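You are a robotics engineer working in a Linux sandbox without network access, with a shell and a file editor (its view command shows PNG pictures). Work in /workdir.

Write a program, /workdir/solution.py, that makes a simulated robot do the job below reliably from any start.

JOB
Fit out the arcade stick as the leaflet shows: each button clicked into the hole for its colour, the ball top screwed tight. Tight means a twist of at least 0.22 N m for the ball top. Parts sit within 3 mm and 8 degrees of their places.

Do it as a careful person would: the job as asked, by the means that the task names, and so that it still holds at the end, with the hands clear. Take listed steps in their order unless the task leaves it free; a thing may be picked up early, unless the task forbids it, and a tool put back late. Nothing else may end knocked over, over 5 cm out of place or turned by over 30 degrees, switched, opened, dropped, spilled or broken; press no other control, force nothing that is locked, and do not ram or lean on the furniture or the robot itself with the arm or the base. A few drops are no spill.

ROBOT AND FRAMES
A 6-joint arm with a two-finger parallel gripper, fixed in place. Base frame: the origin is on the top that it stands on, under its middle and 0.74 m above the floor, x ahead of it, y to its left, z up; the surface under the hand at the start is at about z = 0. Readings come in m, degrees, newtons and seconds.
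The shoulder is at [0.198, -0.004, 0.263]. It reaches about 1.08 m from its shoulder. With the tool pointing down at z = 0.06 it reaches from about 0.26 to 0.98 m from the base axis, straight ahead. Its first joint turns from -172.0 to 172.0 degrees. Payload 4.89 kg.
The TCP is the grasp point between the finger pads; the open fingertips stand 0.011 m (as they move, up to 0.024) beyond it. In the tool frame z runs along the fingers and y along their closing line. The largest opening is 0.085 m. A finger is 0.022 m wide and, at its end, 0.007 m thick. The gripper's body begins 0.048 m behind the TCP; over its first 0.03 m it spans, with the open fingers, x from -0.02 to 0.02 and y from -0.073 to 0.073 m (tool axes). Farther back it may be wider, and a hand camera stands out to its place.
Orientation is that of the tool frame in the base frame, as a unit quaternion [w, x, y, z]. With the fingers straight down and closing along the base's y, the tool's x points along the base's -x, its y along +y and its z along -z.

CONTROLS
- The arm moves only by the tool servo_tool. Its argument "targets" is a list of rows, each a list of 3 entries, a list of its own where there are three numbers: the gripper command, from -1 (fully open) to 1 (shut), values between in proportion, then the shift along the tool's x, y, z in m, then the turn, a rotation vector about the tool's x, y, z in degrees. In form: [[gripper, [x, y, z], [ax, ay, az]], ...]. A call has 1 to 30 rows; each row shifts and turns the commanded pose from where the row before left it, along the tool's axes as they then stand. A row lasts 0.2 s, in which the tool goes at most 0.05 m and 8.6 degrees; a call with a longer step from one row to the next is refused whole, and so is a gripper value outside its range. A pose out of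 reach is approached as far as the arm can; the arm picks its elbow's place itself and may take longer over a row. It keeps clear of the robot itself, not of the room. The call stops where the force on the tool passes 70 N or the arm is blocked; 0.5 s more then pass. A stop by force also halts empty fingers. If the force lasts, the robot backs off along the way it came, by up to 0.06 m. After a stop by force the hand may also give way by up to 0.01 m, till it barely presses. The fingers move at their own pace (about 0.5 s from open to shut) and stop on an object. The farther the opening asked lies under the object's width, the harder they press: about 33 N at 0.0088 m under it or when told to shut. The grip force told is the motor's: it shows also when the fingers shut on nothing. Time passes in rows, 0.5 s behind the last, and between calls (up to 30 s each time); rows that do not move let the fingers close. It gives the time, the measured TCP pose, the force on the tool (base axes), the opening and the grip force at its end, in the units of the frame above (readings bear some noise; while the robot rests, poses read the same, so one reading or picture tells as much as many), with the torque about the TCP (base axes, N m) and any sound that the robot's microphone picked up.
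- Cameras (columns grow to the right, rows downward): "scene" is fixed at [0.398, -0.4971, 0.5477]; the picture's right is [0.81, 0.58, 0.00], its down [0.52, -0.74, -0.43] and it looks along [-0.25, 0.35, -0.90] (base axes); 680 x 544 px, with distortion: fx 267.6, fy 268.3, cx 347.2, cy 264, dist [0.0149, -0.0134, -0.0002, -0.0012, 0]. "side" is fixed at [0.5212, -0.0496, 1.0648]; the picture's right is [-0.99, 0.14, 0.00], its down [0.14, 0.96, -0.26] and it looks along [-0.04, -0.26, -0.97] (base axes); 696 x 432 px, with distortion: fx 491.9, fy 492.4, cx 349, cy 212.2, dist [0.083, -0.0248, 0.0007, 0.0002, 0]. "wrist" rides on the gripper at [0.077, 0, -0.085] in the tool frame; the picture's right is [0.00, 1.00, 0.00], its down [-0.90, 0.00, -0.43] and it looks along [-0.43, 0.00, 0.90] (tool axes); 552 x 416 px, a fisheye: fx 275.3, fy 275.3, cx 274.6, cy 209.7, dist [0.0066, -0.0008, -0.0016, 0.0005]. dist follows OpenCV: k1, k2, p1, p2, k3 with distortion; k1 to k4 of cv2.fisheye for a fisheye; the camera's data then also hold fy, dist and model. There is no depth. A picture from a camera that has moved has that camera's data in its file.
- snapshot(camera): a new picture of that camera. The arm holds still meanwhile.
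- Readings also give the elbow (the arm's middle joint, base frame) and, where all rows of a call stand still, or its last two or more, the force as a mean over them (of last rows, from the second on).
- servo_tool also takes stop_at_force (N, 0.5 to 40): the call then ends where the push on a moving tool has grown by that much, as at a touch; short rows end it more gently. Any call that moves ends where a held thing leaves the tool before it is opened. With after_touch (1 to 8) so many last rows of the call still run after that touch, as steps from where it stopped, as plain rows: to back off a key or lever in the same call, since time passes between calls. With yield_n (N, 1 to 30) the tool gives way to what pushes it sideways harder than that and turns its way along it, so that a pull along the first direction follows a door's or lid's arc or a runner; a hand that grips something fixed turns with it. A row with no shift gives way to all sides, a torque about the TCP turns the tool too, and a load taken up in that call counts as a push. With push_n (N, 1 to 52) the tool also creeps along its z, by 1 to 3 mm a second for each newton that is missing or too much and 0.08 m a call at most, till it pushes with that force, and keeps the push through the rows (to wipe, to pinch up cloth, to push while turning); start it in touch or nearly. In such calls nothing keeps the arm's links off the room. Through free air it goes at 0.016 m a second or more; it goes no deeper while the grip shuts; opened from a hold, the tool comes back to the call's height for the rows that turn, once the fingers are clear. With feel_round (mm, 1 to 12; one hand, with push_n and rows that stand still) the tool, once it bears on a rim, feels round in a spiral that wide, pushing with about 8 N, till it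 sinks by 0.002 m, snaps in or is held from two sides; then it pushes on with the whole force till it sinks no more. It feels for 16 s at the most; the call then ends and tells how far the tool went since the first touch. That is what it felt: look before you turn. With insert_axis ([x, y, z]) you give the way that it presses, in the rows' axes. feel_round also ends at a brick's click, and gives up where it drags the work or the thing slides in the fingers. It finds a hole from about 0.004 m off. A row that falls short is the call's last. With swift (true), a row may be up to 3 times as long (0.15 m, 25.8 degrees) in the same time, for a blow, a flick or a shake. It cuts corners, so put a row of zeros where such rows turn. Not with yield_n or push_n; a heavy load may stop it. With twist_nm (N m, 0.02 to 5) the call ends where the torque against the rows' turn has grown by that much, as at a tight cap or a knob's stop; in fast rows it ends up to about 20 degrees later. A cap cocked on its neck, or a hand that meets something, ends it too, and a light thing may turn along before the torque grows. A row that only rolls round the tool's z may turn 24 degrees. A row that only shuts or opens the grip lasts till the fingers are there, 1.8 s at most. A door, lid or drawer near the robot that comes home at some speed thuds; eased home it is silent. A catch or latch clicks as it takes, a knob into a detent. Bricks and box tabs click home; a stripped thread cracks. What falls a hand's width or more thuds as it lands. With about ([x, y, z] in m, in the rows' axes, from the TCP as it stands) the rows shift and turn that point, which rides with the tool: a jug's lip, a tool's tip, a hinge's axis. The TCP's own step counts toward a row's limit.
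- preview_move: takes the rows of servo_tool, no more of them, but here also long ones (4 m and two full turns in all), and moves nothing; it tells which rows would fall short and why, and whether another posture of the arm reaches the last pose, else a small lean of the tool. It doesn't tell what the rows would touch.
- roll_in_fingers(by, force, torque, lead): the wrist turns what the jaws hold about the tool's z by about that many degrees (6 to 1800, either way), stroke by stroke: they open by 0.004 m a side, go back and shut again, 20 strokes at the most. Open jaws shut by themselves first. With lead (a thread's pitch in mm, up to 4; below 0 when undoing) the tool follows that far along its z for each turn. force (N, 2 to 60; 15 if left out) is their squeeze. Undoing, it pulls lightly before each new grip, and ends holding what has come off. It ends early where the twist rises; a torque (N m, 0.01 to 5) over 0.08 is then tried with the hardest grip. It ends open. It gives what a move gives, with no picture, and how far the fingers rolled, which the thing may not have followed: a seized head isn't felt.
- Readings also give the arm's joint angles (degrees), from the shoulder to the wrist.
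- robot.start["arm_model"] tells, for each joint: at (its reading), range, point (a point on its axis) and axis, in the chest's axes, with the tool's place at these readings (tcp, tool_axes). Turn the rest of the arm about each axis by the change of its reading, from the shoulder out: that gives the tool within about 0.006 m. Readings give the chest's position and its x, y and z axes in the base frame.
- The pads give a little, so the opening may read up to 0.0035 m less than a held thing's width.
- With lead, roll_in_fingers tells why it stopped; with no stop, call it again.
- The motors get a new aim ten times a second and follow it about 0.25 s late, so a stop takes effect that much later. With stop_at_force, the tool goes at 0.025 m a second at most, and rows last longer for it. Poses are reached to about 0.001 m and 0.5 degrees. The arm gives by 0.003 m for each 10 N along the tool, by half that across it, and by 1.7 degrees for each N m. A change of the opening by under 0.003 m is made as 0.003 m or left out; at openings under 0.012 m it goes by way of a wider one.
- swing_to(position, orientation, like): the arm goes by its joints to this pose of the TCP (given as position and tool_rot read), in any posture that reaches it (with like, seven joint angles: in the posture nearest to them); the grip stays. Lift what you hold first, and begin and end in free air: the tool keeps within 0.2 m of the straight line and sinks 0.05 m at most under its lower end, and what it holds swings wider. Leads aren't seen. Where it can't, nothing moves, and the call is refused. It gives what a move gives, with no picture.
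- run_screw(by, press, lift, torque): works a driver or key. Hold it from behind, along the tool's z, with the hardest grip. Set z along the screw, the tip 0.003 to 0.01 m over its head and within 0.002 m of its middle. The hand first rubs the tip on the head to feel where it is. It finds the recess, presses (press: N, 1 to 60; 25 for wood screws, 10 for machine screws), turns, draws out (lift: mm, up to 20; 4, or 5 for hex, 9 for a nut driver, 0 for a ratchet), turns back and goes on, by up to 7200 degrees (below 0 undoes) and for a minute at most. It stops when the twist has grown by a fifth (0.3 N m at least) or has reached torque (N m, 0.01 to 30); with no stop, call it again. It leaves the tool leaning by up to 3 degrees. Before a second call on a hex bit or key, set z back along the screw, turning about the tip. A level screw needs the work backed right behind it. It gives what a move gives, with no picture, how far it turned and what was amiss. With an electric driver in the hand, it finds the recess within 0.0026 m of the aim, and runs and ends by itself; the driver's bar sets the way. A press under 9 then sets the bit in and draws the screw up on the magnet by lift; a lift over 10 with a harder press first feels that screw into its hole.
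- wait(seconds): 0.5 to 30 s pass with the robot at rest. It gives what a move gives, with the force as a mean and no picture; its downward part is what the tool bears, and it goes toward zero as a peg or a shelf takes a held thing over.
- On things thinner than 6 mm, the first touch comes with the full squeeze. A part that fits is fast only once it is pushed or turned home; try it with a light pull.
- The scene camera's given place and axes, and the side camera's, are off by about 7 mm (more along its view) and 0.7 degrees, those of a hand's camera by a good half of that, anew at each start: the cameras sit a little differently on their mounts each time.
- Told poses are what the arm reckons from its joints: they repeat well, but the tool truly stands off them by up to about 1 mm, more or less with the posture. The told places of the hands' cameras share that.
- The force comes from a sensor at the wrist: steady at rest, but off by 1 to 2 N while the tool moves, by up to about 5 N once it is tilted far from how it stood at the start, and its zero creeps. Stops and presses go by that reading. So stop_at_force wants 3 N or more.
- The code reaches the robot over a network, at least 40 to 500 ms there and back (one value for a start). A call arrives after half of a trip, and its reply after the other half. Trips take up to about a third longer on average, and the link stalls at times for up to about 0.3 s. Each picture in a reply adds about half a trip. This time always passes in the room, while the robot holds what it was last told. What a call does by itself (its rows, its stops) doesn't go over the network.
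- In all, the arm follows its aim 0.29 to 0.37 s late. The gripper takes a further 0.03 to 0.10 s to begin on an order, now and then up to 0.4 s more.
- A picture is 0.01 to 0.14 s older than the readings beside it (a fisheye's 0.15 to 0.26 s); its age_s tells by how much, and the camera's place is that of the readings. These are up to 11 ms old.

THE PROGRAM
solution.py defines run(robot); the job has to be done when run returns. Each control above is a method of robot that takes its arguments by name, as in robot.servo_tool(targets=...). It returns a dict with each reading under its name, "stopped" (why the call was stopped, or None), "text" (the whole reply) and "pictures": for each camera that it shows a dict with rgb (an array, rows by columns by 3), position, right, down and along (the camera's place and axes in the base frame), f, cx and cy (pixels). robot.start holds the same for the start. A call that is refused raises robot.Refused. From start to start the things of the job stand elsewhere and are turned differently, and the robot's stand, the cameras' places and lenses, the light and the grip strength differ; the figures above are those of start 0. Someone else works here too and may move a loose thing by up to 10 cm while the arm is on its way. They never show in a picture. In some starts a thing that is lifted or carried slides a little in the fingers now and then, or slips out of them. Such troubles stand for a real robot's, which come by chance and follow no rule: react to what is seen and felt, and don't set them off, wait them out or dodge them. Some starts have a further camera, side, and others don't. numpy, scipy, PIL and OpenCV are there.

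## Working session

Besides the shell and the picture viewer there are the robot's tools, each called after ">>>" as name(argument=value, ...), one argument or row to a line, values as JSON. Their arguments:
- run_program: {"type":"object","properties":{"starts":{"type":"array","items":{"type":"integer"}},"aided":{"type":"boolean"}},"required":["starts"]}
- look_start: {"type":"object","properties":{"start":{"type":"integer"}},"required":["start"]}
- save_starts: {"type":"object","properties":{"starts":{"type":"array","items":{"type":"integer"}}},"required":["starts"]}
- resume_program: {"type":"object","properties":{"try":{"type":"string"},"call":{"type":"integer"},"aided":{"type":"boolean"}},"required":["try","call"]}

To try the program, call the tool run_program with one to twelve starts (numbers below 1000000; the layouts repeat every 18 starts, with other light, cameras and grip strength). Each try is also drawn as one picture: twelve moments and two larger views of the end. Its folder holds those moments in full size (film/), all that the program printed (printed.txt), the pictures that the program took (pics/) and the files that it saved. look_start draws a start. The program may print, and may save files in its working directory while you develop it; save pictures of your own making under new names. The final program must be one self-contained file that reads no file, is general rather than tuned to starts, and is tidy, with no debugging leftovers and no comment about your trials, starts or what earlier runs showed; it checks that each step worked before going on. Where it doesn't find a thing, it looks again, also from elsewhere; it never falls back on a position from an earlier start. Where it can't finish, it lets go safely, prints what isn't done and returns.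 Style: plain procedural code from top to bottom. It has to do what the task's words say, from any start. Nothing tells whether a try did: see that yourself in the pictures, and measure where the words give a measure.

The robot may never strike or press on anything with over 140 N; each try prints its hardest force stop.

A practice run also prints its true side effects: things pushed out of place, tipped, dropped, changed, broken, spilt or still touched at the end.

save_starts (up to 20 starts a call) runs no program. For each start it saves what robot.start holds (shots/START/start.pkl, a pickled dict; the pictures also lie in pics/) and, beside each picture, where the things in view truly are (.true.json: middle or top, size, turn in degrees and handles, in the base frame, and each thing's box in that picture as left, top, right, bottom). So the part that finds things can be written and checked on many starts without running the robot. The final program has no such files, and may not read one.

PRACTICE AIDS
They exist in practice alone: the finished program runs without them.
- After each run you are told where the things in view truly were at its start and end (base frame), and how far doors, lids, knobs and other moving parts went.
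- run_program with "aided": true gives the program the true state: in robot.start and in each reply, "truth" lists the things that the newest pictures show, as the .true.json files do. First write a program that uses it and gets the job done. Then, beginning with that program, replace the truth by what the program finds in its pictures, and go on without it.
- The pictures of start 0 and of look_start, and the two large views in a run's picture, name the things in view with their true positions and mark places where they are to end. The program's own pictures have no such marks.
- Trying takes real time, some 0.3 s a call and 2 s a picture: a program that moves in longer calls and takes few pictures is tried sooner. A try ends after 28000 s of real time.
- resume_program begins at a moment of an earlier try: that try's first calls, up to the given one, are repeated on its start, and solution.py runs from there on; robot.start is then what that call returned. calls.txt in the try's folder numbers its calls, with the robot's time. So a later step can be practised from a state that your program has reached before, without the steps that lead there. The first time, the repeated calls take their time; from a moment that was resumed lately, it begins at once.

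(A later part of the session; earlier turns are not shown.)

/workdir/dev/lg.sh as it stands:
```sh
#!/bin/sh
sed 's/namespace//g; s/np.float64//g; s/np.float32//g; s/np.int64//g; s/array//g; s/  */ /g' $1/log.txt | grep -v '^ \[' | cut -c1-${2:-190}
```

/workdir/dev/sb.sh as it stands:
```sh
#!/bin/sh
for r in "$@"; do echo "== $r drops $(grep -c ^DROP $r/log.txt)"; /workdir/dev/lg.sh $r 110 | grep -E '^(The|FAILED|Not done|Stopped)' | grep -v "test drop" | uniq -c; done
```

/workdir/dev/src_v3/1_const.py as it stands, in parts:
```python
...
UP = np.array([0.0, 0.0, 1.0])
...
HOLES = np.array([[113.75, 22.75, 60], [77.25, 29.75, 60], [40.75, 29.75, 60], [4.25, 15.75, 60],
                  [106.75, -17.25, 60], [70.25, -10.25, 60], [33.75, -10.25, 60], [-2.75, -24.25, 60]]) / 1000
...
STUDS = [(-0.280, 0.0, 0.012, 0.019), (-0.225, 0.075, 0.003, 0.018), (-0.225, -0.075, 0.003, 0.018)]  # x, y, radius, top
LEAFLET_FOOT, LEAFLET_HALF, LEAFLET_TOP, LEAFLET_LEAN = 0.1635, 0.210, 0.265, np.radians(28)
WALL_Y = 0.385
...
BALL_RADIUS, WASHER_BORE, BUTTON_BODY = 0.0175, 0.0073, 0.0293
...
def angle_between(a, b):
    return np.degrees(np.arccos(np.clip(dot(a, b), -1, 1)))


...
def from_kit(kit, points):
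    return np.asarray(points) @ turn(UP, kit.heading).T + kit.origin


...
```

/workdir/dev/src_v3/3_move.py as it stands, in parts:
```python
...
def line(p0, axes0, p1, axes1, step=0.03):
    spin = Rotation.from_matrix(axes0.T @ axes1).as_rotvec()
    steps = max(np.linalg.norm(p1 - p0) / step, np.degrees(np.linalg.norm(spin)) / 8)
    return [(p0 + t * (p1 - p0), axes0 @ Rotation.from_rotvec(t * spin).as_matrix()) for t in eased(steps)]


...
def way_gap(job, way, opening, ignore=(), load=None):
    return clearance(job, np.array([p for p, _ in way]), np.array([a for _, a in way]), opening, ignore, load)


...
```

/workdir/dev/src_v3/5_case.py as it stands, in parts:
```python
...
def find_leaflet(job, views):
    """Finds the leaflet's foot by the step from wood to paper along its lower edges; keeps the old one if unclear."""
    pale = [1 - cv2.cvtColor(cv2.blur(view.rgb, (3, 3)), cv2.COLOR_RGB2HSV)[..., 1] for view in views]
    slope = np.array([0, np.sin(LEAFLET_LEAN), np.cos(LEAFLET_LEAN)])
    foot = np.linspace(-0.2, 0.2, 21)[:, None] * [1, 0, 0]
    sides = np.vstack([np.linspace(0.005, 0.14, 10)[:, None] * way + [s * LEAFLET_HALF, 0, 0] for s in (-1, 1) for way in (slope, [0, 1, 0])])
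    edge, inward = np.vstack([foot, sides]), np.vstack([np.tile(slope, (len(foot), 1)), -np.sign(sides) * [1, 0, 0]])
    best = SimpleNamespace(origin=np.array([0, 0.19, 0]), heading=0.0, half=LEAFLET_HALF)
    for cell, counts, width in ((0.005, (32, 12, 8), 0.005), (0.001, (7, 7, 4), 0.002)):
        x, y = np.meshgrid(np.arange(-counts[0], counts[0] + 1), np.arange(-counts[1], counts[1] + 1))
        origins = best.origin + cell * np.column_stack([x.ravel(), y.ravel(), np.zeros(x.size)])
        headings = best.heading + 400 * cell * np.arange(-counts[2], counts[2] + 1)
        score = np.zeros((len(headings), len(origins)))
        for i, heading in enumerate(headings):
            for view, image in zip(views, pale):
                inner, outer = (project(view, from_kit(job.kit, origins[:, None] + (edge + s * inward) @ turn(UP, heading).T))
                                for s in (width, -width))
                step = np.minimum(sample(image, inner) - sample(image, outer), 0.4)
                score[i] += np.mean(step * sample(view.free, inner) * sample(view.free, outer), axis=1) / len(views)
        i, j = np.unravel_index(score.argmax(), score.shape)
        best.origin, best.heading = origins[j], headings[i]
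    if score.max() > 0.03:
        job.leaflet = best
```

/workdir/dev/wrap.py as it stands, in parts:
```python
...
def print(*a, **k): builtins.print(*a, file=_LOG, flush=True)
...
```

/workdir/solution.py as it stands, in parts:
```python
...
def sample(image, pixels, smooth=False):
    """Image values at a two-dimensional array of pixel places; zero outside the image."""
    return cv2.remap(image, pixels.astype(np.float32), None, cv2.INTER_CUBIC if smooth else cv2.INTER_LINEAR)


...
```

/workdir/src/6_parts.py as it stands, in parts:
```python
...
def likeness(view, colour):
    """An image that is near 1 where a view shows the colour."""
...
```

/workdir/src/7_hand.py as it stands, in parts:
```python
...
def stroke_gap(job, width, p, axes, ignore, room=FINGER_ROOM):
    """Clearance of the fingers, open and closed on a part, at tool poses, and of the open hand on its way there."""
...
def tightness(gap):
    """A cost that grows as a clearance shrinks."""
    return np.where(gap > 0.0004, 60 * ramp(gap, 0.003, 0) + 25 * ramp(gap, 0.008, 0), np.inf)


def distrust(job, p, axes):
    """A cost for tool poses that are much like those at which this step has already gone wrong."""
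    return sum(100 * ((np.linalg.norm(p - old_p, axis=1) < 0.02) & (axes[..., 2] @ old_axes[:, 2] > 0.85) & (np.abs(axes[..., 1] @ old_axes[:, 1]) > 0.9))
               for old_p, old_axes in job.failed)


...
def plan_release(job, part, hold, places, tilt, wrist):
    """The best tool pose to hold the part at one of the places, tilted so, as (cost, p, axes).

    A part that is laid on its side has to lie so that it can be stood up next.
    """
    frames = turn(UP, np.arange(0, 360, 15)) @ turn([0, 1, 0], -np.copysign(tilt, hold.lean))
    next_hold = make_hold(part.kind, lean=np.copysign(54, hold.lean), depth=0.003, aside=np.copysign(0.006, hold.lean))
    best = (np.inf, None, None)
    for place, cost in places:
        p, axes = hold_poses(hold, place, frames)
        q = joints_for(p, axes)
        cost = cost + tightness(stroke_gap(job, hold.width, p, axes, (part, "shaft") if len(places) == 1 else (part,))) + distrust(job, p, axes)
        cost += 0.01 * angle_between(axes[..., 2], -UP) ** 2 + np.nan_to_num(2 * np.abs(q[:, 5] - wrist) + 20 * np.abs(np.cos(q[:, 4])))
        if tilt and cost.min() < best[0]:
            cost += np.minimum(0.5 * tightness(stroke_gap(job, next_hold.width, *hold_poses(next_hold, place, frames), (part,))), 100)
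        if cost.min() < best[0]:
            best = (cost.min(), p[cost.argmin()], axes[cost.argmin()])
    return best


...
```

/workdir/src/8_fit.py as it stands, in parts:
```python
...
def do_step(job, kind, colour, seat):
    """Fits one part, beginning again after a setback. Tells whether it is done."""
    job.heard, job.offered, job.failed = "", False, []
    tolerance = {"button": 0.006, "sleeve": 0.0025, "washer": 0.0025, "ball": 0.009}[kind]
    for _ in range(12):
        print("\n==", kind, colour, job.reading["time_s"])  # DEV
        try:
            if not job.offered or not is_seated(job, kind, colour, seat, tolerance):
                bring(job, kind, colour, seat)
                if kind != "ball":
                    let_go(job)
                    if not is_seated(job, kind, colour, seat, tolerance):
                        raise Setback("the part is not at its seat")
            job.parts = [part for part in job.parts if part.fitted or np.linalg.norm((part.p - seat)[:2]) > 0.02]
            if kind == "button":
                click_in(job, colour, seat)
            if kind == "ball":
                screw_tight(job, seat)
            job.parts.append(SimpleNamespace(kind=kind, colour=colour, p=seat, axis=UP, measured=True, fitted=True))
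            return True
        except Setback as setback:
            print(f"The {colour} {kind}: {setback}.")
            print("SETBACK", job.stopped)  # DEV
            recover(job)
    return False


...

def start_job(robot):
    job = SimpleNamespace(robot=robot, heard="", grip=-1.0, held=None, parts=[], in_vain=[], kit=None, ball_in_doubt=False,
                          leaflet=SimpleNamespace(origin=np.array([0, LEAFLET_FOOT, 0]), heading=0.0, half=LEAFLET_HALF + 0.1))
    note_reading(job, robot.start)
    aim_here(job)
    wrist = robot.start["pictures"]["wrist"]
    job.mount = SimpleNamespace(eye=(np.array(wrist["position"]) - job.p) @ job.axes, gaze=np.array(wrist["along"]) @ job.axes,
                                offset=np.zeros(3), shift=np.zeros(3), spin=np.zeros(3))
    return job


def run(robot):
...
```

>>> run_program(
  starts=[128,129,130,131,132,133],
  aided=true,
)

```text
start 128: the program ran to its end; ended at 1201 s after 670 calls; force stops 0; side effects: none; picture: runs/028_start128/film.png
truly, at the start (base frame, m): shaft sleeve middle [0.822, -0.38, 0.023], turned 49.0 degrees; dust washer middle [0.91, -0.305, 0.02], turned -180.0 degrees; red arcade button middle [0.235, -0.32, 0.015], turned -127.0 degrees; orange arcade button middle [0.415, -0.2, 0.023], turned -172.0 degrees; yellow arcade button middle [0.337, -0.368, 0.023], turned -76.0 degrees; white arcade button middle [0.319, -0.221, 0.023], turned -177.0 degrees; blue arcade button middle [0.425, -0.405, 0.023], turned 180.0 degrees; teal arcade button middle [0.26, -0.251, 0.015], turned 83.0 degrees; green arcade button middle [0.405, -0.339, 0.023], turned 180.0 degrees; white arcade button middle [0.237, -0.382, 0.015], turned -104.0 degrees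; ball top middle [0.94, -0.368, 0.024], turned -21.0 degrees; arcade stick case middle [0.63, -0.305, 0.054], turned 180.0 degrees; green project board middle [0.63, -0.305, 0.012], turned 180.0 degrees
truly, at the end (base frame, m): shaft sleeve middle [0.822, -0.38, 0.023], turned 49.0 degrees; dust washer middle [0.91, -0.305, 0.02], turned -180.0 degrees; red arcade button middle [0.626, -0.321, 0.054], turned -136.0 degrees; orange arcade button middle [0.59, -0.335, 0.054], turned -144.0 degrees; yellow arcade button middle [0.553, -0.335, 0.054], turned 51.0 degrees; white arcade button middle [0.524, -0.288, 0.054], turned -120.0 degrees; blue arcade button middle [0.633, -0.281, 0.054], turned 153.0 degrees; teal arcade button middle [0.597, -0.295, 0.054], turned 55.0 degrees; green arcade button middle [0.56, -0.295, 0.054], turned -125.0 degrees; white arcade button middle [0.517, -0.328, 0.054], turned 43.0 degrees; ball top middle [0.94, -0.368, 0.024], turned -21.0 degrees; arcade stick case middle [0.63, -0.305, 0.054], turned -180.0 degrees; green project board middle [0.63, -0.305, 0.012], turned -180.0 degrees; leaflet middle [0.63, -0.565, 0.133], turned 180.0 degrees

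start 129: the program ran to its end; ended at 1023 s after 598 calls; force stops 0; side effects: none; picture: runs/028_start129/film.png
truly, at the start (base frame, m): shaft sleeve middle [0.711, -0.433, 0.023], turned 71.0 degrees; dust washer middle [0.86, -0.305, 0.02], turned 180.0 degrees; red arcade button middle [0.366, -0.281, 0.023], turned -66.0 degrees; orange arcade button middle [0.299, -0.269, 0.023], turned 109.0 degrees; yellow arcade button middle [0.195, -0.265, 0.015], turned 26.0 degrees; white arcade button middle [0.189, -0.331, 0.015], turned -101.0 degrees; blue arcade button middle [0.383, -0.357, 0.023], turned 119.0 degrees; teal arcade button middle [0.295, -0.391, 0.023], turned -33.0 degrees; green arcade button middle [0.289, -0.333, 0.023], turned -162.0 degrees; white arcade button middle [0.308, -0.483, 0.016], turned 175.0 degrees; ball top middle [0.821, -0.177, 0.024], turned -125.0 degrees; arcade stick case middle [0.58, -0.305, 0.054], turned 180.0 degrees
truly, at the end (base frame, m): shaft sleeve middle [0.711, -0.433, 0.023], turned 71.0 degrees; dust washer middle [0.86, -0.305, 0.02], turned -180.0 degrees; red arcade button middle [0.576, -0.321, 0.054], turned -120.0 degrees; orange arcade button middle [0.54, -0.335, 0.054], turned 9.0 degrees; yellow arcade button middle [0.503, -0.335, 0.054], turned 59.0 degrees; white arcade button middle [0.467, -0.328, 0.054], turned -94.0 degrees; blue arcade button middle [0.583, -0.281, 0.054], turned -127.0 degrees; teal arcade button middle [0.547, -0.295, 0.054], turned 40.0 degrees; green arcade button middle [0.51, -0.295, 0.054], turned -91.0 degrees; white arcade button middle [0.474, -0.288, 0.054], turned 116.0 degrees; ball top middle [0.821, -0.177, 0.024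], turned -125.0 degrees; arcade stick case middle [0.58, -0.305, 0.054], turned -180.0 degrees; green project board middle [0.58, -0.305, 0.012], turned -180.0 degrees; leaflet middle [0.673, -0.567, 0.133], turned 180.0 degrees

start 130: the program ran to its end; ended at 2202 s after 1029 calls; force stops 0; side effects: stick button4 on the floor; picture: runs/028_start130/film.png
truly, at the start (base frame, m): shaft sleeve middle [0.354, -0.122, 0.023], turned 160.0 degrees; dust washer middle [0.305, -0.04, 0.02], turned -90.0 degrees; red arcade button middle [0.455, -0.703, 0.015], turned 124.0 degrees; orange arcade button middle [0.25, -0.708, 0.015], turned 105.0 degrees; yellow arcade button middle [0.197, -0.523, 0.023], turned 129.0 degrees; white arcade button middle [0.27, -0.572, 0.023], turned 101.0 degrees; blue arcade button middle [0.426, -0.518, 0.023], turned 161.0 degrees; teal arcade button middle [0.207, -0.62, 0.023], turned -90.0 degrees; green arcade button middle [0.127, -0.599, 0.016], turned -96.0 degrees; white arcade button middle [0.325, -0.708, 0.015], turned -112.0 degrees; ball top middle [0.431, -0.014, 0.024], turned 70.0 degrees; arcade stick case middle [0.305, -0.32, 0.054], turned -90.0 degrees; green project board middle [0.305, -0.32, 0.012], turned -90.0 degrees
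truly, at the end (base frame, m): shaft sleeve middle [0.354, -0.122, 0.023], turned 160.0 degrees; dust washer middle [0.305, -0.04, 0.02], turned -90.0 degrees; red arcade button middle [0.321, -0.324, 0.054], turned 101.0 degrees; orange arcade button middle [0.335, -0.361, 0.054], turned 26.0 degrees; yellow arcade button middle [0.335, -0.397, 0.054], turned 71.0 degrees; white arcade button middle [0.288, -0.427, 0.054], turned 50.0 degrees; blue arcade button middle [-0.16, -0.223, -0.725], turned 144.0 degrees; teal arcade button middle [0.295, -0.354, 0.054], turned -137.0 degrees; green arcade button middle [0.295, -0.39, 0.054], turned 141.0 degrees; white arcade button middle [0.328, -0.434, 0.054], turned -101.0 degrees; ball top middle [0.431, -0.014, 0.024], turned 70.0 degrees; leaflet middle [0.565, -0.32, 0.133], turned -90.0 degrees; arcade stick case middle [0.305, -0.32, 0.054], turned -90.0 degrees; green project board middle [0.305, -0.32, 0.012], turned -90.0 degrees

start 131: the program ran to its end; ended at 1591 s after 930 calls; force stops 0; side effects: stick button2 on the floor; picture: runs/028_start131/film.png
truly, at the start (base frame, m): shaft sleeve middle [0.361, 0.851, 0.023], turned 83.0 degrees; dust washer middle [0.255, 0.91, 0.02], turned -90.0 degrees; red arcade button middle [0.085, 0.395, 0.016], turned 87.0 degrees; orange arcade button middle [0.237, 0.373, 0.023], turned 171.0 degrees; yellow arcade button middle [0.166, 0.438, 0.023], turned -134.0 degrees; white arcade button middle [0.185, 0.313, 0.023], turned -139.0 degrees; blue arcade button middle [0.355, 0.425, 0.023], turned -90.0 degrees; teal arcade button middle [0.252, 0.236, 0.015], turned 170.0 degrees; green arcade button middle [0.359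, 0.242, 0.015], turned 60.0 degrees; white arcade button middle [0.087, 0.324, 0.015], turned -23.0 degrees; ball top middle [0.139, 0.871, 0.024], turned 80.0 degrees
truly, at the end (base frame, m): shaft sleeve middle [0.361, 0.851, 0.023], turned 83.0 degrees; dust washer middle [0.255, 0.91, 0.02], turned -90.0 degrees; red arcade button middle [0.271, 0.625, 0.054], turned 108.0 degrees; orange arcade button middle [0.285, 0.589, 0.054], turned 126.0 degrees; yellow arcade button middle [0.114, 0.921, -0.724], turned 131.0 degrees; white arcade button middle [0.238, 0.523, 0.054], turned -75.0 degrees; blue arcade button middle [0.231, 0.632, 0.054], turned 87.0 degrees; teal arcade button middle [0.245, 0.596, 0.054], turned -86.0 degrees; green arcade button middle [0.245, 0.559, 0.054], turned -117.0 degrees; white arcade button middle [0.278, 0.516, 0.054], turned -32.0 degrees; ball top middle [0.139, 0.871, 0.024], turned 80.0 degrees; arcade stick case middle [0.255, 0.629, 0.054], turned -90.0 degrees; green project board middle [0.255, 0.63, 0.012], turned -90.0 degrees; leaflet middle [0.515, 0.63, 0.133], turned -90.0 degrees

start 132: the program ran to its end; ended at 1384 s after 674 calls; force stops 0; side effects: none; picture: runs/028_start132/film.png
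truly, at the start (base frame, m): shaft sleeve middle [0.843, -0.374, 0.023], turned -31.0 degrees; dust washer middle [0.91, -0.255, 0.02], turned 180.0 degrees; red arcade button middle [0.405, -0.157, 0.023], turned 180.0 degrees; orange arcade button middle [0.253, -0.315, 0.015], turned 6.0 degrees; yellow arcade button middle [0.417, -0.071, 0.016], turned 24.0 degrees; white arcade button middle [0.343, -0.077, 0.016], turned 11.0 degrees; blue arcade button middle [0.425, -0.355, 0.023], turned 180.0 degrees; teal arcade button middle [0.418, -0.23, 0.023], turned 56.0 degrees; green arcade button middle [0.405, -0.289, 0.023], turned 180.0 degrees; white arcade button middle [0.309, -0.238, 0.023], turned -14.0 degrees; ball top middle [0.868, -0.059, 0.017], turned -21.0 degrees; leaflet middle [0.63, -0.515, 0.133], turned 180.0 degrees
truly, at the end (base frame, m): shaft sleeve middle [0.843, -0.374, 0.023], turned -31.0 degrees; dust washer middle [0.91, -0.255, 0.02], turned -180.0 degrees; red arcade button middle [0.626, -0.271, 0.054], turned 78.0 degrees; orange arcade button middle [0.59, -0.285, 0.054], turned -48.0 degrees; yellow arcade button middle [0.553, -0.285, 0.054], turned -28.0 degrees; white arcade button middle [0.517, -0.278, 0.054], turned 81.0 degrees; blue arcade button middle [0.633, -0.231, 0.054], turned 65.0 degrees; teal arcade button middle [0.597, -0.245, 0.054], turned -138.0 degrees; green arcade button middle [0.56, -0.245, 0.054], turned -127.0 degrees; white arcade button middle [0.524, -0.238, 0.054], turned 131.0 degrees; ball top middle [0.868, -0.059, 0.017], turned -21.0 degrees; arcade stick case middle [0.63, -0.255, 0.054], turned -180.0 degrees; green project board middle [0.63, -0.255, 0.012], turned -180.0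 degrees; leaflet middle [0.63, -0.515, 0.133], turned -180.0 degrees

start 133: the program ran to its end; ended at 941 s after 575 calls; force stops 0; side effects: none; picture: runs/028_start133/film.png
truly, at the start (base frame, m): shaft sleeve middle [0.787, -0.389, 0.023], turned 32.0 degrees; dust washer middle [0.86, -0.255, 0.02], turned -180.0 degrees; red arcade button middle [0.39, -0.152, 0.023], turned 167.0 degrees; orange arcade button middle [0.381, -0.228, 0.023], turned -174.0 degrees; yellow arcade button middle [0.399, -0.094, 0.019], turned 172.0 degrees; white arcade button middle [0.278, -0.363, 0.023], turned 87.0 degrees; blue arcade button middle [0.383, -0.292, 0.023], turned -13.0 degrees; teal arcade button middle [0.293, -0.179, 0.023], turned 68.0 degrees; green arcade button middle [0.329, -0.285, 0.023], turned -82.0 degrees; white arcade button middle [0.187, -0.296, 0.015], turned -118.0 degrees; ball top middle [0.769, -0.171, 0.024], turned -65.0 degrees; arcade stick case middle [0.58, -0.255, 0.054], turned -180.0 degrees; green project board middle [0.58, -0.255, 0.012], turned -180.0 degrees; leaflet middle [0.58, -0.515, 0.133], turned 180.0 degrees
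truly, at the end (base frame, m): shaft sleeve middle [0.787, -0.389, 0.023], turned 32.0 degrees; dust washer middle [0.86, -0.255, 0.02], turned -180.0 degrees; red arcade button middle [0.576, -0.271, 0.054], turned 162.0 degrees; orange arcade button middle [0.54, -0.285, 0.054], turned 165.0 degrees; yellow arcade button middle [0.503, -0.285, 0.054], turned 27.0 degrees; white arcade button middle [0.474, -0.238, 0.054], turned -149.0 degrees; blue arcade button middle [0.583, -0.231, 0.054], turned 15.0 degrees; teal arcade button middle [0.547, -0.245, 0.054], turned 14.0 degrees; green arcade button middle [0.51, -0.245, 0.054], turned -18.0 degrees; white arcade button middle [0.467, -0.278, 0.054], turned -117.0 degrees; ball top middle [0.769, -0.171, 0.024], turned -65.0 degrees; arcade stick case middle [0.58, -0.255, 0.054], turned -180.0 degrees; green project board middle [0.58, -0.255, 0.012], turned -180.0 degrees; leaflet middle [0.58, -0.515, 0.133], turned 180.0 degrees
```

```bash
cd /workdir; dev/sb.sh runs/028_*; for r in runs/028_*; do dev/lg.sh $r 150 | grep -A7 "lies cocked" | grep -E "^(measure|plan|The)"; done; dev/lg.sh runs/028_start130 150 | sed -n '/== button blue/,$p' | head -14;  dev/lg.sh runs/028_start131 150 | sed -n '/== button yellow/,$p' | head -14
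```

```text
== runs/028_start128 drops 8
      1 The orange button: the button lies cocked in its hole.
      1 The white button: another part has moved.
      1 The teal button: the button lies cocked in its hole.
== runs/028_start129 drops 8
      1 The orange button: another part has moved.
      2 The white button: the fingers met something.
      1 The white button: another part has moved.
      1 The teal button: another part has moved.
== runs/028_start130 drops 8
      1 The white button: the part has moved.
      1 The white button: no white button was found.
      1 The green button: the way to the part was not free.
     11 The blue button: no blue button was found.
      1 FAILED button blue
== runs/028_start131 drops 8
      1 The yellow button: another part has moved.
     10 The yellow button: no yellow button was found.
      1 FAILED button yellow
      1 The green button: another part has moved.
== runs/028_start132 drops 8
      1 The yellow button: the part was lost in lifting.
      1 The orange button: the button lies cocked in its hole.
== runs/028_start133 drops 8
      1 The white button: the grip is not on the part.
      1 The white button: the button lies cocked in its hole.
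      1 The teal button: the part was lost in lifting.
      1 The teal button: another part has moved.
      1 The blue button: another part has moved.
The orange button: the button lies cocked in its hole.
measure orange 2 ('button', ([ 0.5951, -0.3386, 0.0654]), ([ 0.756 , -0.5195, -0.3981]), ([0.71, 0.72, 0.63, 0.62]))
plan button orange 305.0 (([ 0.033, 0. , 0.003, -0.006, -66. , 0. , 50. ]), False, 'open', 0.011, 'tilt', (47.0), ([ 0.1105, -0.0882, 0.0868]), (66.0)
measure orange 2 ('button', ([ 0.5302, -0.2341, 0.0835]), ([ 0., -0., 1.]), ([0.73, 0.94, 0.66, 0.57]))
The teal button: the button lies cocked in its hole.
measure teal 2 ('button', ([ 0.5936, -0.2868, 0.0752]), ([-0.2245, 0.6006, 0.7674]), ([0.93, 0.97, 0.97, 0.85]))
plan button teal 66.0 (([ 0.033, 0. , 0.005, 0. , 20. , 0. , 0. ]), True, 'open', 0.011, 'tilt', (22.0), ([ 0.0306, -0.0048, 0.0937]), (20.0))
The orange button: the button lies cocked in its hole.
measure orange 2 ('button', ([ 0.5914, -0.2811, 0.0766]), ([0.0972, 0.2821, 0.9544]), ([0.8 , 0.83, 0.83, 0.82]))
plan button orange 21.0 (([0.033, 0. , 0.005, 0. , 0. , 0. , 0. ]), True, 'open', 0.011, 'tilt', (17.0), ([0.0407, 0.0297, 0.0948]), (0.0))
The white button: the button lies cocked in its hole.
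measure white 2 ('button', ([ 0.4588, -0.278 , 0.0752]), ([-0.5709, 0.003 , 0.821 ]), ([0.81, 0.87, 0.87, 0.87]))
plan button white 20.0 (([ 0.033, 0. , 0.005, 0. , -10. , 0. , 0. ]), True, 'open', 0.011, 'tilt', (25.0), ([0.1106, 0.0228, 0.0945]), (10.0))
== button blue 1242.3
measure blue 2 ('button', ([ 0.4261, -0.5181, 0.0318]), ([-0., 0., 1.]), ([0.74, 0.87, 0.62, 0.51]))
plan button blue 7.0 (([0.033, 0. , 0.005, 0. , 0. , 0. , 0. ]), True, 'open', 0.011, 'tilt', (0.0), ([-0.0027, -0.0242, 0.0948]), (0.0))
before grasp [ 0.3195 -0.0462 -0.0244] 0.65
DROP button 19 20 [-0.0023 -0.0254 0.1267]
The blue button: test drop.
SETBACK None

== button blue 1284.1
seat head blue [ 2.2997 -2.6081 -9.9438] 0.44 0.0
seat head blue [-0.5566 -0.8135 -0.1465] 0.34 0.0
seat head blue [-0.9773 0.3158 -0.3812] 0.33 0.0
measure blue 0 None
listed [('red', ([ 0.431, -0.015, 0.026]), 0.99), ('white', ([ 0.306, -0.04 , 0.026]), 0.91), ('brass', ([ 0.356, -0.123, 0.026]), 0.87)]
== button yellow 91.8
measure yellow 2 ('button', ([0.167 , 0.438 , 0.0318]), ([0., 0., 1.]), ([0.75, 0.82, 0.5 , 0.47]))
plan button yellow 2.0 (([0.033, 0. , 0.005, 0. , 0. , 0. , 0. ]), True, 'open', 0.011, 'tilt', (0.0), ([0.0772, 0.0298, 0.0948]), (0.0))
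before grasp [-0.4075 0.0494 -0.0042] 0.8
listed [('red', ([0.141, 0.87 , 0.026]), 0.97), ('blue', ([0.356, 0.425, 0.026]), 0.97), ('white', ([0.258, 0.91 , 0.026]), 0.97), ('red', ([0.086, 0.
The yellow button: another part has moved.
SETBACK None

== button yellow 115.7
measure yellow 2 ('button', ([0.1667, 0.4378, 0.0323]), ([-0., 0., 1.]), ([0.78, 0.89, 0.6 , 0.51]))
plan button yellow 2.0 (([0.033, 0. , 0.005, 0. , 0. , 0. , 0. ]), True, 'open', 0.011, 'tilt', (0.0), ([0.0772, 0.0298, 0.0948]), (0.0))
before grasp [ 0.048 -0.099 -0.0167] 0.73
DROP button 12 15 [0.0816 0.0248 0.1319]
The yellow button: test drop.
```

```bash
cd /workdir && python3 - <<'E'
p='src/8_fit.py'; s=open(p).read()
s=s.replace("        except Setback as setback:\n            print(f\"The {colour}","        except (Setback, job.robot.Refused) as setback:\n            print(f\"The {colour}")
open(p,'w').write(s)
E
cat > dev/build.sh <<'E'
#!/bin/sh
cd /workdir
if [ "$1" = final ]; then cat src/*.py | grep -v '# DEV$' | sed -e :a -e '/^\n*$/{$d;N;ba' -e '}' > solution.py; else cat src/*.py $@ dev/wrap.py > solution.py; fi
python3 -m py_compile solution.py && wc -l solution.py
E
dev/build.sh final; python3 -m pyflakes solution.py 2>&1 | head; awk 'length>135{print FILENAME":"FNR": "length": "$0}' src/*.py | grep -v '# DEV$'; echo; grep -nE "print\(|open\(|pickle|truth|DEV|trial" solution.py
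python3 - <<'E'
import ast,collections
src=open('/workdir/solution.py').read(); t=ast.parse(src)
loads=collections.Counter(n.id for n in ast.walk(t) if isinstance(n,ast.Name) and isinstance(n.ctx,ast.Load))
for n in t.body:
    names=[n.name] if isinstance(n,(ast.FunctionDef,ast.ClassDef)) else [x.id for x in ast.walk(n) if isinstance(x,ast.Name) and isinstance(x.ctx,ast.Store)]
    for x in names:
        if not loads[x]: print('unused global',x)
    if isinstance(n,ast.FunctionDef):
        st={x.id for x in ast.walk(n) if isinstance(x,ast.Name) and isinstance(x.ctx,ast.Store)}|{a.arg for a in n.args.args}
        ld={x.id for x in ast.walk(n) if isinstance(x,ast.Name) and isinstance(x.ctx,ast.Load)}
        if st-ld-{'_'}: print(n.name,'unused',st-ld-{'_'})
sa={x.attr for x in ast.walk(t) if isinstance(x,ast.Attribute) and isinstance(x.ctx,ast.Store)}|{k.arg for c in ast.walk(t) if isinstance(c,ast.Call) and getattr(c.func,'id','')=='SimpleNamespace' for k in c.keywords}
la={x.attr for x in ast.walk(t) if isinstance(x,ast.Attribute) and isinstance(x.ctx,ast.Load)}
print('attrs never read',sa-la)
E
```

```text
1446 solution.py
python3.13: No module named pyflakes
src/1_const.py:48: 146:     "ball": SimpleNamespace(radius=BALL_RADIUS, low=-0.0152, high=BALL_RADIUS, span=BALL_RADIUS, grip=0.0, depths=(0.009, 0.005), lean=0, pieces=[
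src/3_move.py:137: 142:                 wanted = np.minimum(first + 0.15 * np.linalg.norm(places - here[0], axis=1), last + 0.15 * np.linalg.norm(places - p, axis=1))
src/5_case.py:140: 142:     sides = np.vstack([np.linspace(0.005, 0.14, 10)[:, None] * way + [s * LEAFLET_HALF, 0, 0] for s in (-1, 1) for way in (slope, [0, 1, 0])])
src/6_parts.py:143: 142:         plan = np.sum([weight * sample(likeness(view, colour), place) for view, place, weight in zip(views, pixels, weights)], axis=0) / total
src/6_parts.py:221: 136:                 rests_on_floor = kind in ("button", "sleeve") and np.linalg.norm(from_kit(job.kit, HOLES) - fit.p, axis=1).min() > 0.022
src/7_hand.py:23: 136:                             depth=0.004, aside=aside, cost=40 + 20 * bool(aside)) for roll in (90, -90) for aside in (0, 0.007, -0.007)]
src/7_hand.py:57: 154:     return sum(100 * ((np.linalg.norm(p - old_p, axis=1) < 0.02) & (axes[..., 2] @ old_axes[:, 2] > 0.85) & (np.abs(axes[..., 1] @ old_axes[:, 1]) > 0.9))
src/7_hand.py:95: 144:         cost = cost + tightness(stroke_gap(job, hold.width, p, axes, (part, "shaft") if len(places) == 1 else (part,))) + distrust(job, p, axes)
src/7_hand.py:96: 136:         cost += 0.01 * angle_between(axes[..., 2], -UP) ** 2 + np.nan_to_num(2 * np.abs(q[:, 5] - wrist) + 20 * np.abs(np.cos(q[:, 4])))
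src/7_hand.py:130: 136:     """The grasp and the release that go best together: at the seat, if one is given and the hold allows it, else at a resting place."""
src/7_hand.py:140: 143:                     best = SimpleNamespace(**{**vars(grasp), "cost": grasp.cost + extra + more}, direct=direct, end_p=end_p, end_axes=end_axes)
src/7_hand.py:219: 141:     gaps = [way_gap(job, line(job.p, plan.axes, job.p + rise, plan.axes, 0.01)[2:], job.reading["opening"], (part,)).min() for rise in rises]
src/8_fit.py:96: 137:     """Presses a button that lies in its hole, with the shut fingertips, until it clicks. One that stands proud is a loose part again."""

1407:            print(f"The {colour} {kind}: {setback}.")
1439:        print(f"Stopped: {trouble}.")
1444:        print(f"Not done: the {colour} {kind}.")
1446:        print("All parts are fitted and the ball top is tight.")
unused global run
attrs never read {None}
```

```bash
cd /workdir && cp -r src dev/src_v4 && python3 - <<'E'
def rep(p,*pairs):
    s=open(p).read()
    for a,b in pairs:
        assert s.count(a)==1,(p,a,s.count(a))
        s=s.replace(a,b)
    open(p,'w').write(s)
rep('src/1_const.py',
('''    "ball": SimpleNamespace(radius=BALL_RADIUS, low=-0.0152, high=BALL_RADIUS, span=BALL_RADIUS, grip=0.0, depths=(0.009, 0.005), lean=0, pieces=[''',
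 '''    "ball": SimpleNamespace(radius=0.0175, low=-0.0152, high=0.0175, span=0.0175, grip=0.0, depths=(0.009, 0.005), lean=0, pieces=['''),
('''LEAFLET_FOOT, LEAFLET_HALF''','''
# What stands behind the board, for the arm to keep clear of, and the places to look down on when searching for parts.
LEAFLET_FOOT, LEAFLET_HALF'''))
rep('src/3_move.py',
('''                wanted = np.minimum(first + 0.15 * np.linalg.norm(places - here[0], axis=1), last + 0.15 * np.linalg.norm(places - p, axis=1))
''','''                wanted = np.minimum(first + 0.15 * np.linalg.norm(places - here[0], axis=1),
                                    last + 0.15 * np.linalg.norm(places - p, axis=1))
'''))
rep('src/5_case.py',
('''+ [s * LEAFLET_HALF, 0, 0] for s in (-1, 1) for way in (slope, [0, 1, 0])])''','''+ [s * LEAFLET_HALF, 0, 0]
                       for s in (-1, 1) for way in (slope, [0, 1, 0])])'''),
('''"""Finds the leaflet's foot by the step from wood to paper along its lower edges; keeps the old one if unclear."""''',
 '''"""Narrows the keep-out zone behind the board to the leaflet, found by the step from wood to paper along its lower edges."""'''))
rep('src/6_parts.py',
('''        plan = np.sum([weight * sample(likeness(view, colour), place) for view, place, weight in zip(views, pixels, weights)], axis=0) / total
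''','''        seen = [weight * sample(likeness(view, colour), place) for view, place, weight in zip(views, pixels, weights)]
        plan = np.sum(seen, axis=0) / total
'''),
('''                rests_on_floor = kind in ("button", "sleeve") and np.linalg.norm(from_kit(job.kit, HOLES) - fit.p, axis=1).min() > 0.022
''','''                in_hole = np.linalg.norm(from_kit(job.kit, HOLES) - fit.p, axis=1).min() < 0.022
                rests_on_floor = kind in ("button", "sleeve") and not in_hole
'''))
rep('src/7_hand.py',
('''cost=40 + 20 * bool(aside)) for roll in (90, -90) for aside in (0, 0.007, -0.007)]''','''cost=40 + 20 * bool(aside))
                  for roll in (90, -90) for aside in (0, 0.007, -0.007)]'''),
('''    return sum(100 * ((np.linalg.norm(p - old_p, axis=1) < 0.02) & (axes[..., 2] @ old_axes[:, 2] > 0.85) & (np.abs(axes[..., 1] @ old_axes[:, 1]) > 0.9))
               for old_p, old_axes in job.failed)
''','''    cost = np.zeros(len(p))
    for old_p, old_axes in job.failed:
        turned_alike = (axes[..., 2] @ old_axes[:, 2] > 0.85) & (np.abs(axes[..., 1] @ old_axes[:, 1]) > 0.9)
        cost += 100 * (turned_alike & (np.linalg.norm(p - old_p, axis=1) < 0.02))
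    return cost
'''),
('''    best = (np.inf, None, None)
''','''    ignore = (part, "shaft") if len(places) == 1 else (part,)
    best = (np.inf, None, None)
'''),
('''        cost = cost + tightness(stroke_gap(job, hold.width, p, axes, (part, "shaft") if len(places) == 1 else (part,))) + distrust(job, p, axes)
        cost += 0.01 * angle_between(axes[..., 2], -UP) ** 2 + np.nan_to_num(2 * np.abs(q[:, 5] - wrist) + 20 * np.abs(np.cos(q[:, 4])))
''','''        cost = cost + tightness(stroke_gap(job, hold.width, p, axes, ignore)) + distrust(job, p, axes)
        cost += 0.01 * angle_between(axes[..., 2], -UP) ** 2
        cost += np.nan_to_num(2 * np.abs(q[:, 5] - wrist) + 20 * np.abs(np.cos(q[:, 4])))
'''),
('''"""The grasp and the release that go best together: at the seat, if one is given and the hold allows it, else at a resting place."""''',
 '''"""The grasp and the release that go best together: at the seat if the hold allows it, else at a resting place."""'''),
('''                    best = SimpleNamespace(**{**vars(grasp), "cost": grasp.cost + extra + more}, direct=direct, end_p=end_p, end_axes=end_axes)
''','''                    best = SimpleNamespace(**vars(grasp), direct=direct, end_p=end_p, end_axes=end_axes)
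                    best.cost += extra + more
'''),
('''    gaps = [way_gap(job, line(job.p, plan.axes, job.p + rise, plan.axes, 0.01)[2:], job.reading["opening"], (part,)).min() for rise in rises]
''','''    ways = [line(job.p, plan.axes, job.p + rise, plan.axes, 0.01)[2:] for rise in rises]
    gaps = [way_gap(job, way, job.reading["opening"], (part,)).min() for way in ways]
'''))
rep('src/8_fit.py',
('''"""Presses a button that lies in its hole, with the shut fingertips, until it clicks. One that stands proud is a loose part again."""''',
 '''"""Presses a button in its hole with the shut fingertips until it clicks. One that stands proud counts as loose again."""'''),
('''def start_job(robot):
    job = SimpleNamespace(robot=robot, heard="", grip=-1.0, held=None, parts=[], in_vain=[], kit=None, ball_in_doubt=False,
                          leaflet=SimpleNamespace(origin=np.array([0, LEAFLET_FOOT, 0]), heading=0.0, half=LEAFLET_HALF + 0.1))
''','''def start_job(robot):
    """The record of all that is known about the robot and the room."""
    job = SimpleNamespace(
        robot=robot, grip=-1.0, held=None, heard="", kit=None,
        leaflet=SimpleNamespace(origin=np.array([0, LEAFLET_FOOT, 0]), heading=0.0, half=LEAFLET_HALF + 0.1),
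        parts=[], doubts=[], listed_at=0.0,
        in_vain=[],  # places where a closer look showed no part
        failed=[],  # tool poses at which the present step went wrong
        offered=False,  # the present step's part may already be at its seat
        ball_in_doubt=False)  # the ball top did not go onto the shaft the way it was held
'''))
E
dev/build.sh final; awk 'length>135' solution.py | wc -l; sed -n 1,62p solution.py; tail -42 solution.py
```

```text
1467 solution.py
0
"""Fits out the arcade stick: back row of buttons, front row, shaft sleeve, dust washer, ball top.

Lengths are in metres. The kit frame has its origin on the table under the middle of the case,
x toward the buttons' end of the case, y toward the leaflet and z up.
"""
from types import SimpleNamespace

import cv2
import numpy as np
from scipy.optimize import least_squares
from scipy.spatial.transform import Rotation

UP = np.array([0.0, 0.0, 1.0])

# The kit, in the kit frame. The holes are listed in the leaflet's order.
MAT_Z, RAIL_Z, PANEL_Z = 0.008, 0.023, 0.060
BOARD_HALF, CASE_HALF, RAIL_WIDTH = (0.350, 0.145), (0.154, 0.104), 0.012
HOLE_COLOURS = ["white", "yellow", "orange", "red", "white", "green", "teal", "blue"]
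HOLES = np.array([[113.75, 22.75, 60], [77.25, 29.75, 60], [40.75, 29.75, 60], [4.25, 15.75, 60],
                  [106.75, -17.25, 60], [70.25, -10.25, 60], [33.75, -10.25, 60], [-2.75, -24.25, 60]]) / 1000
HOLE_RADIUS = 0.0152
SHAFT = np.array([-0.085, -0.0022, PANEL_Z])
SHAFT_HEIGHT = 0.039
STUDS = [(-0.280, 0.0, 0.012, 0.019), (-0.225, 0.075, 0.003, 0.018), (-0.225, -0.075, 0.003, 0.018)]  # x, y, radius, top

# What stands behind the board, for the arm to keep clear of, and the places to look down on when searching for parts.
LEAFLET_FOOT, LEAFLET_HALF, LEAFLET_TOP, LEAFLET_LEAN = 0.1635, 0.210, 0.265, np.radians(28)
WALL_Y = 0.385
NEAR_STATIONS = [(0.27, 0.03), (0.0, 0.03), (-0.25, 0.03)]
FAR_STATIONS = [(-0.42, 0.15), (-0.35, -0.20), (0.0, -0.22), (0.35, -0.20), (0.48, 0.0), (0.35, 0.22), (0.1, 0.12), (-0.1, 0.12)]

# What goes where, in the leaflet's order: kind, colour, and the place of the part's reference point once it is fitted.
STEPS = [("button", colour, hole + 0.002 * UP) for colour, hole in zip(HOLE_COLOURS, HOLES)]
STEPS += [("sleeve", "brass", SHAFT + 0.0145 * UP), ("washer", "white", SHAFT + 0.002 * UP), ("ball", "red", SHAFT + 0.044 * UP)]
TIGHT, THREAD_PITCH = 0.22, 1.0  # N m, mm

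# The parts are solids of revolution, from `low` to `high` about a reference point and within `span` of it.
# `pieces` are their convex pieces as (radius, height) lists. The pads close on the axis at the height `grip`,
# which then lies one of `depths` behind the fingertips. A grasp may lean by `lean` degrees to fit the part at once.
BALL_RADIUS, WASHER_BORE, BUTTON_BODY = 0.0175, 0.0073, 0.0293
SHAPES = {
    "button": SimpleNamespace(radius=0.0165, low=-0.024, high=0.007, span=0.027, grip=0.0, depths=(0.005, 0.003), lean=20, pieces=[
        [(0.0120, -0.0239), (0.0146, -0.0206), (0.0147, -0.0010)],
        [(0.0165, -0.0010), (0.0165, 0.0011), (0.0155, 0.0021)],
        [(0.0122, 0.0020), (0.0122, 0.0051), (0.0095, 0.0067), (0.0040, 0.0071)]]),
    "sleeve": SimpleNamespace(radius=0.007, low=-0.0145, high=0.0145, span=0.016, grip=0.007, depths=(0.006, 0.003), lean=0, pieces=[
        [(0.0064, -0.0146), (0.0064, 0.0146)]]),
    "washer": SimpleNamespace(radius=0.019, low=-0.002, high=0.0, span=0.019, grip=-0.001, depths=(0.004,), lean=20, pieces=[
        [(0.019, -0.0002), (0.019, 0.0)]]),
    "ball": SimpleNamespace(radius=0.0175, low=-0.0152, high=0.0175, span=0.0175, grip=0.0, depths=(0.009, 0.005), lean=0, pieces=[
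        [(BALL_RADIUS * np.cos(a), BALL_RADIUS * np.sin(a)) for a in np.radians(np.arange(-85, 90, 10))]]),
}
SHAPES["head"] = SimpleNamespace(pieces=SHAPES["button"].pieces[1:])  # what shows of a button in its hole
# Hue, its spread and the least saturation of each colour but white.
HUES = {"red": (1, 14, 0.55), "orange": (25, 12, 0.62), "yellow": (50, 14, 0.58), "brass": (56, 15, 0.43),
        "green": (119, 20, 0.40), "teal": (178, 18, 0.50), "blue": (224, 20, 0.48)}

# The robot.
SHOULDER = np.array([0.06, 0.0, 0.263])
UPPER_ARM, FOREARM, ARM_OFFSET, WRIST_LINK, HAND_LENGTH = 0.425, 0.392, 0.134, 0.100, 0.242
JOINT_LOW = np.radians([-160, -85, 14, -55, 20, -168])
JOINT_HIGH = np.radians([160, 105, 160, 260, 160, 168])
# ---------------------------------------------------------------- the job

def start_job(robot):
    """The record of all that is known about the robot and the room."""
    job = SimpleNamespace(
        robot=robot, grip=-1.0, held=None, heard="", kit=None,
        leaflet=SimpleNamespace(origin=np.array([0, LEAFLET_FOOT, 0]), heading=0.0, half=LEAFLET_HALF + 0.1),
        parts=[], doubts=[], listed_at=0.0,
        in_vain=[],  # places where a closer look showed no part
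        failed=[],  # tool poses at which the present step went wrong
        offered=False,  # the present step's part may already be at its seat
        ball_in_doubt=False)  # the ball top did not go onto the shaft the way it was held
    note_reading(job, robot.start)
    aim_here(job)
    wrist = robot.start["pictures"]["wrist"]
    job.mount = SimpleNamespace(eye=(np.array(wrist["position"]) - job.p) @ job.axes, gaze=np.array(wrist["along"]) @ job.axes,
                                offset=np.zeros(3), shift=np.zeros(3), spin=np.zeros(3))
    return job


def run(robot):
    job, done = start_job(robot), 0
    try:
        job.kit = find_case(job)
        views = overview(job, NEAR_STATIONS)
        find_leaflet(job, views)
        calibrate(job, views)
        find_leaflet(job, views)
        list_parts(job, views)
        for kind, colour, seat in STEPS:
            if not do_step(job, kind, colour, from_kit(job.kit, seat)):
                break
            done += 1
    except (Setback, robot.Refused) as trouble:
        print(f"Stopped: {trouble}.")
        recover(job)
    if job.kit is not None:
        travel(job, *pose_aloft(job.p, job.axes, 0.3))
    for kind, colour, _ in STEPS[done:]:
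        print(f"Not done: the {colour} {kind}.")
    if done == len(STEPS):
        print("All parts are fitted and the ball top is tight.")
```

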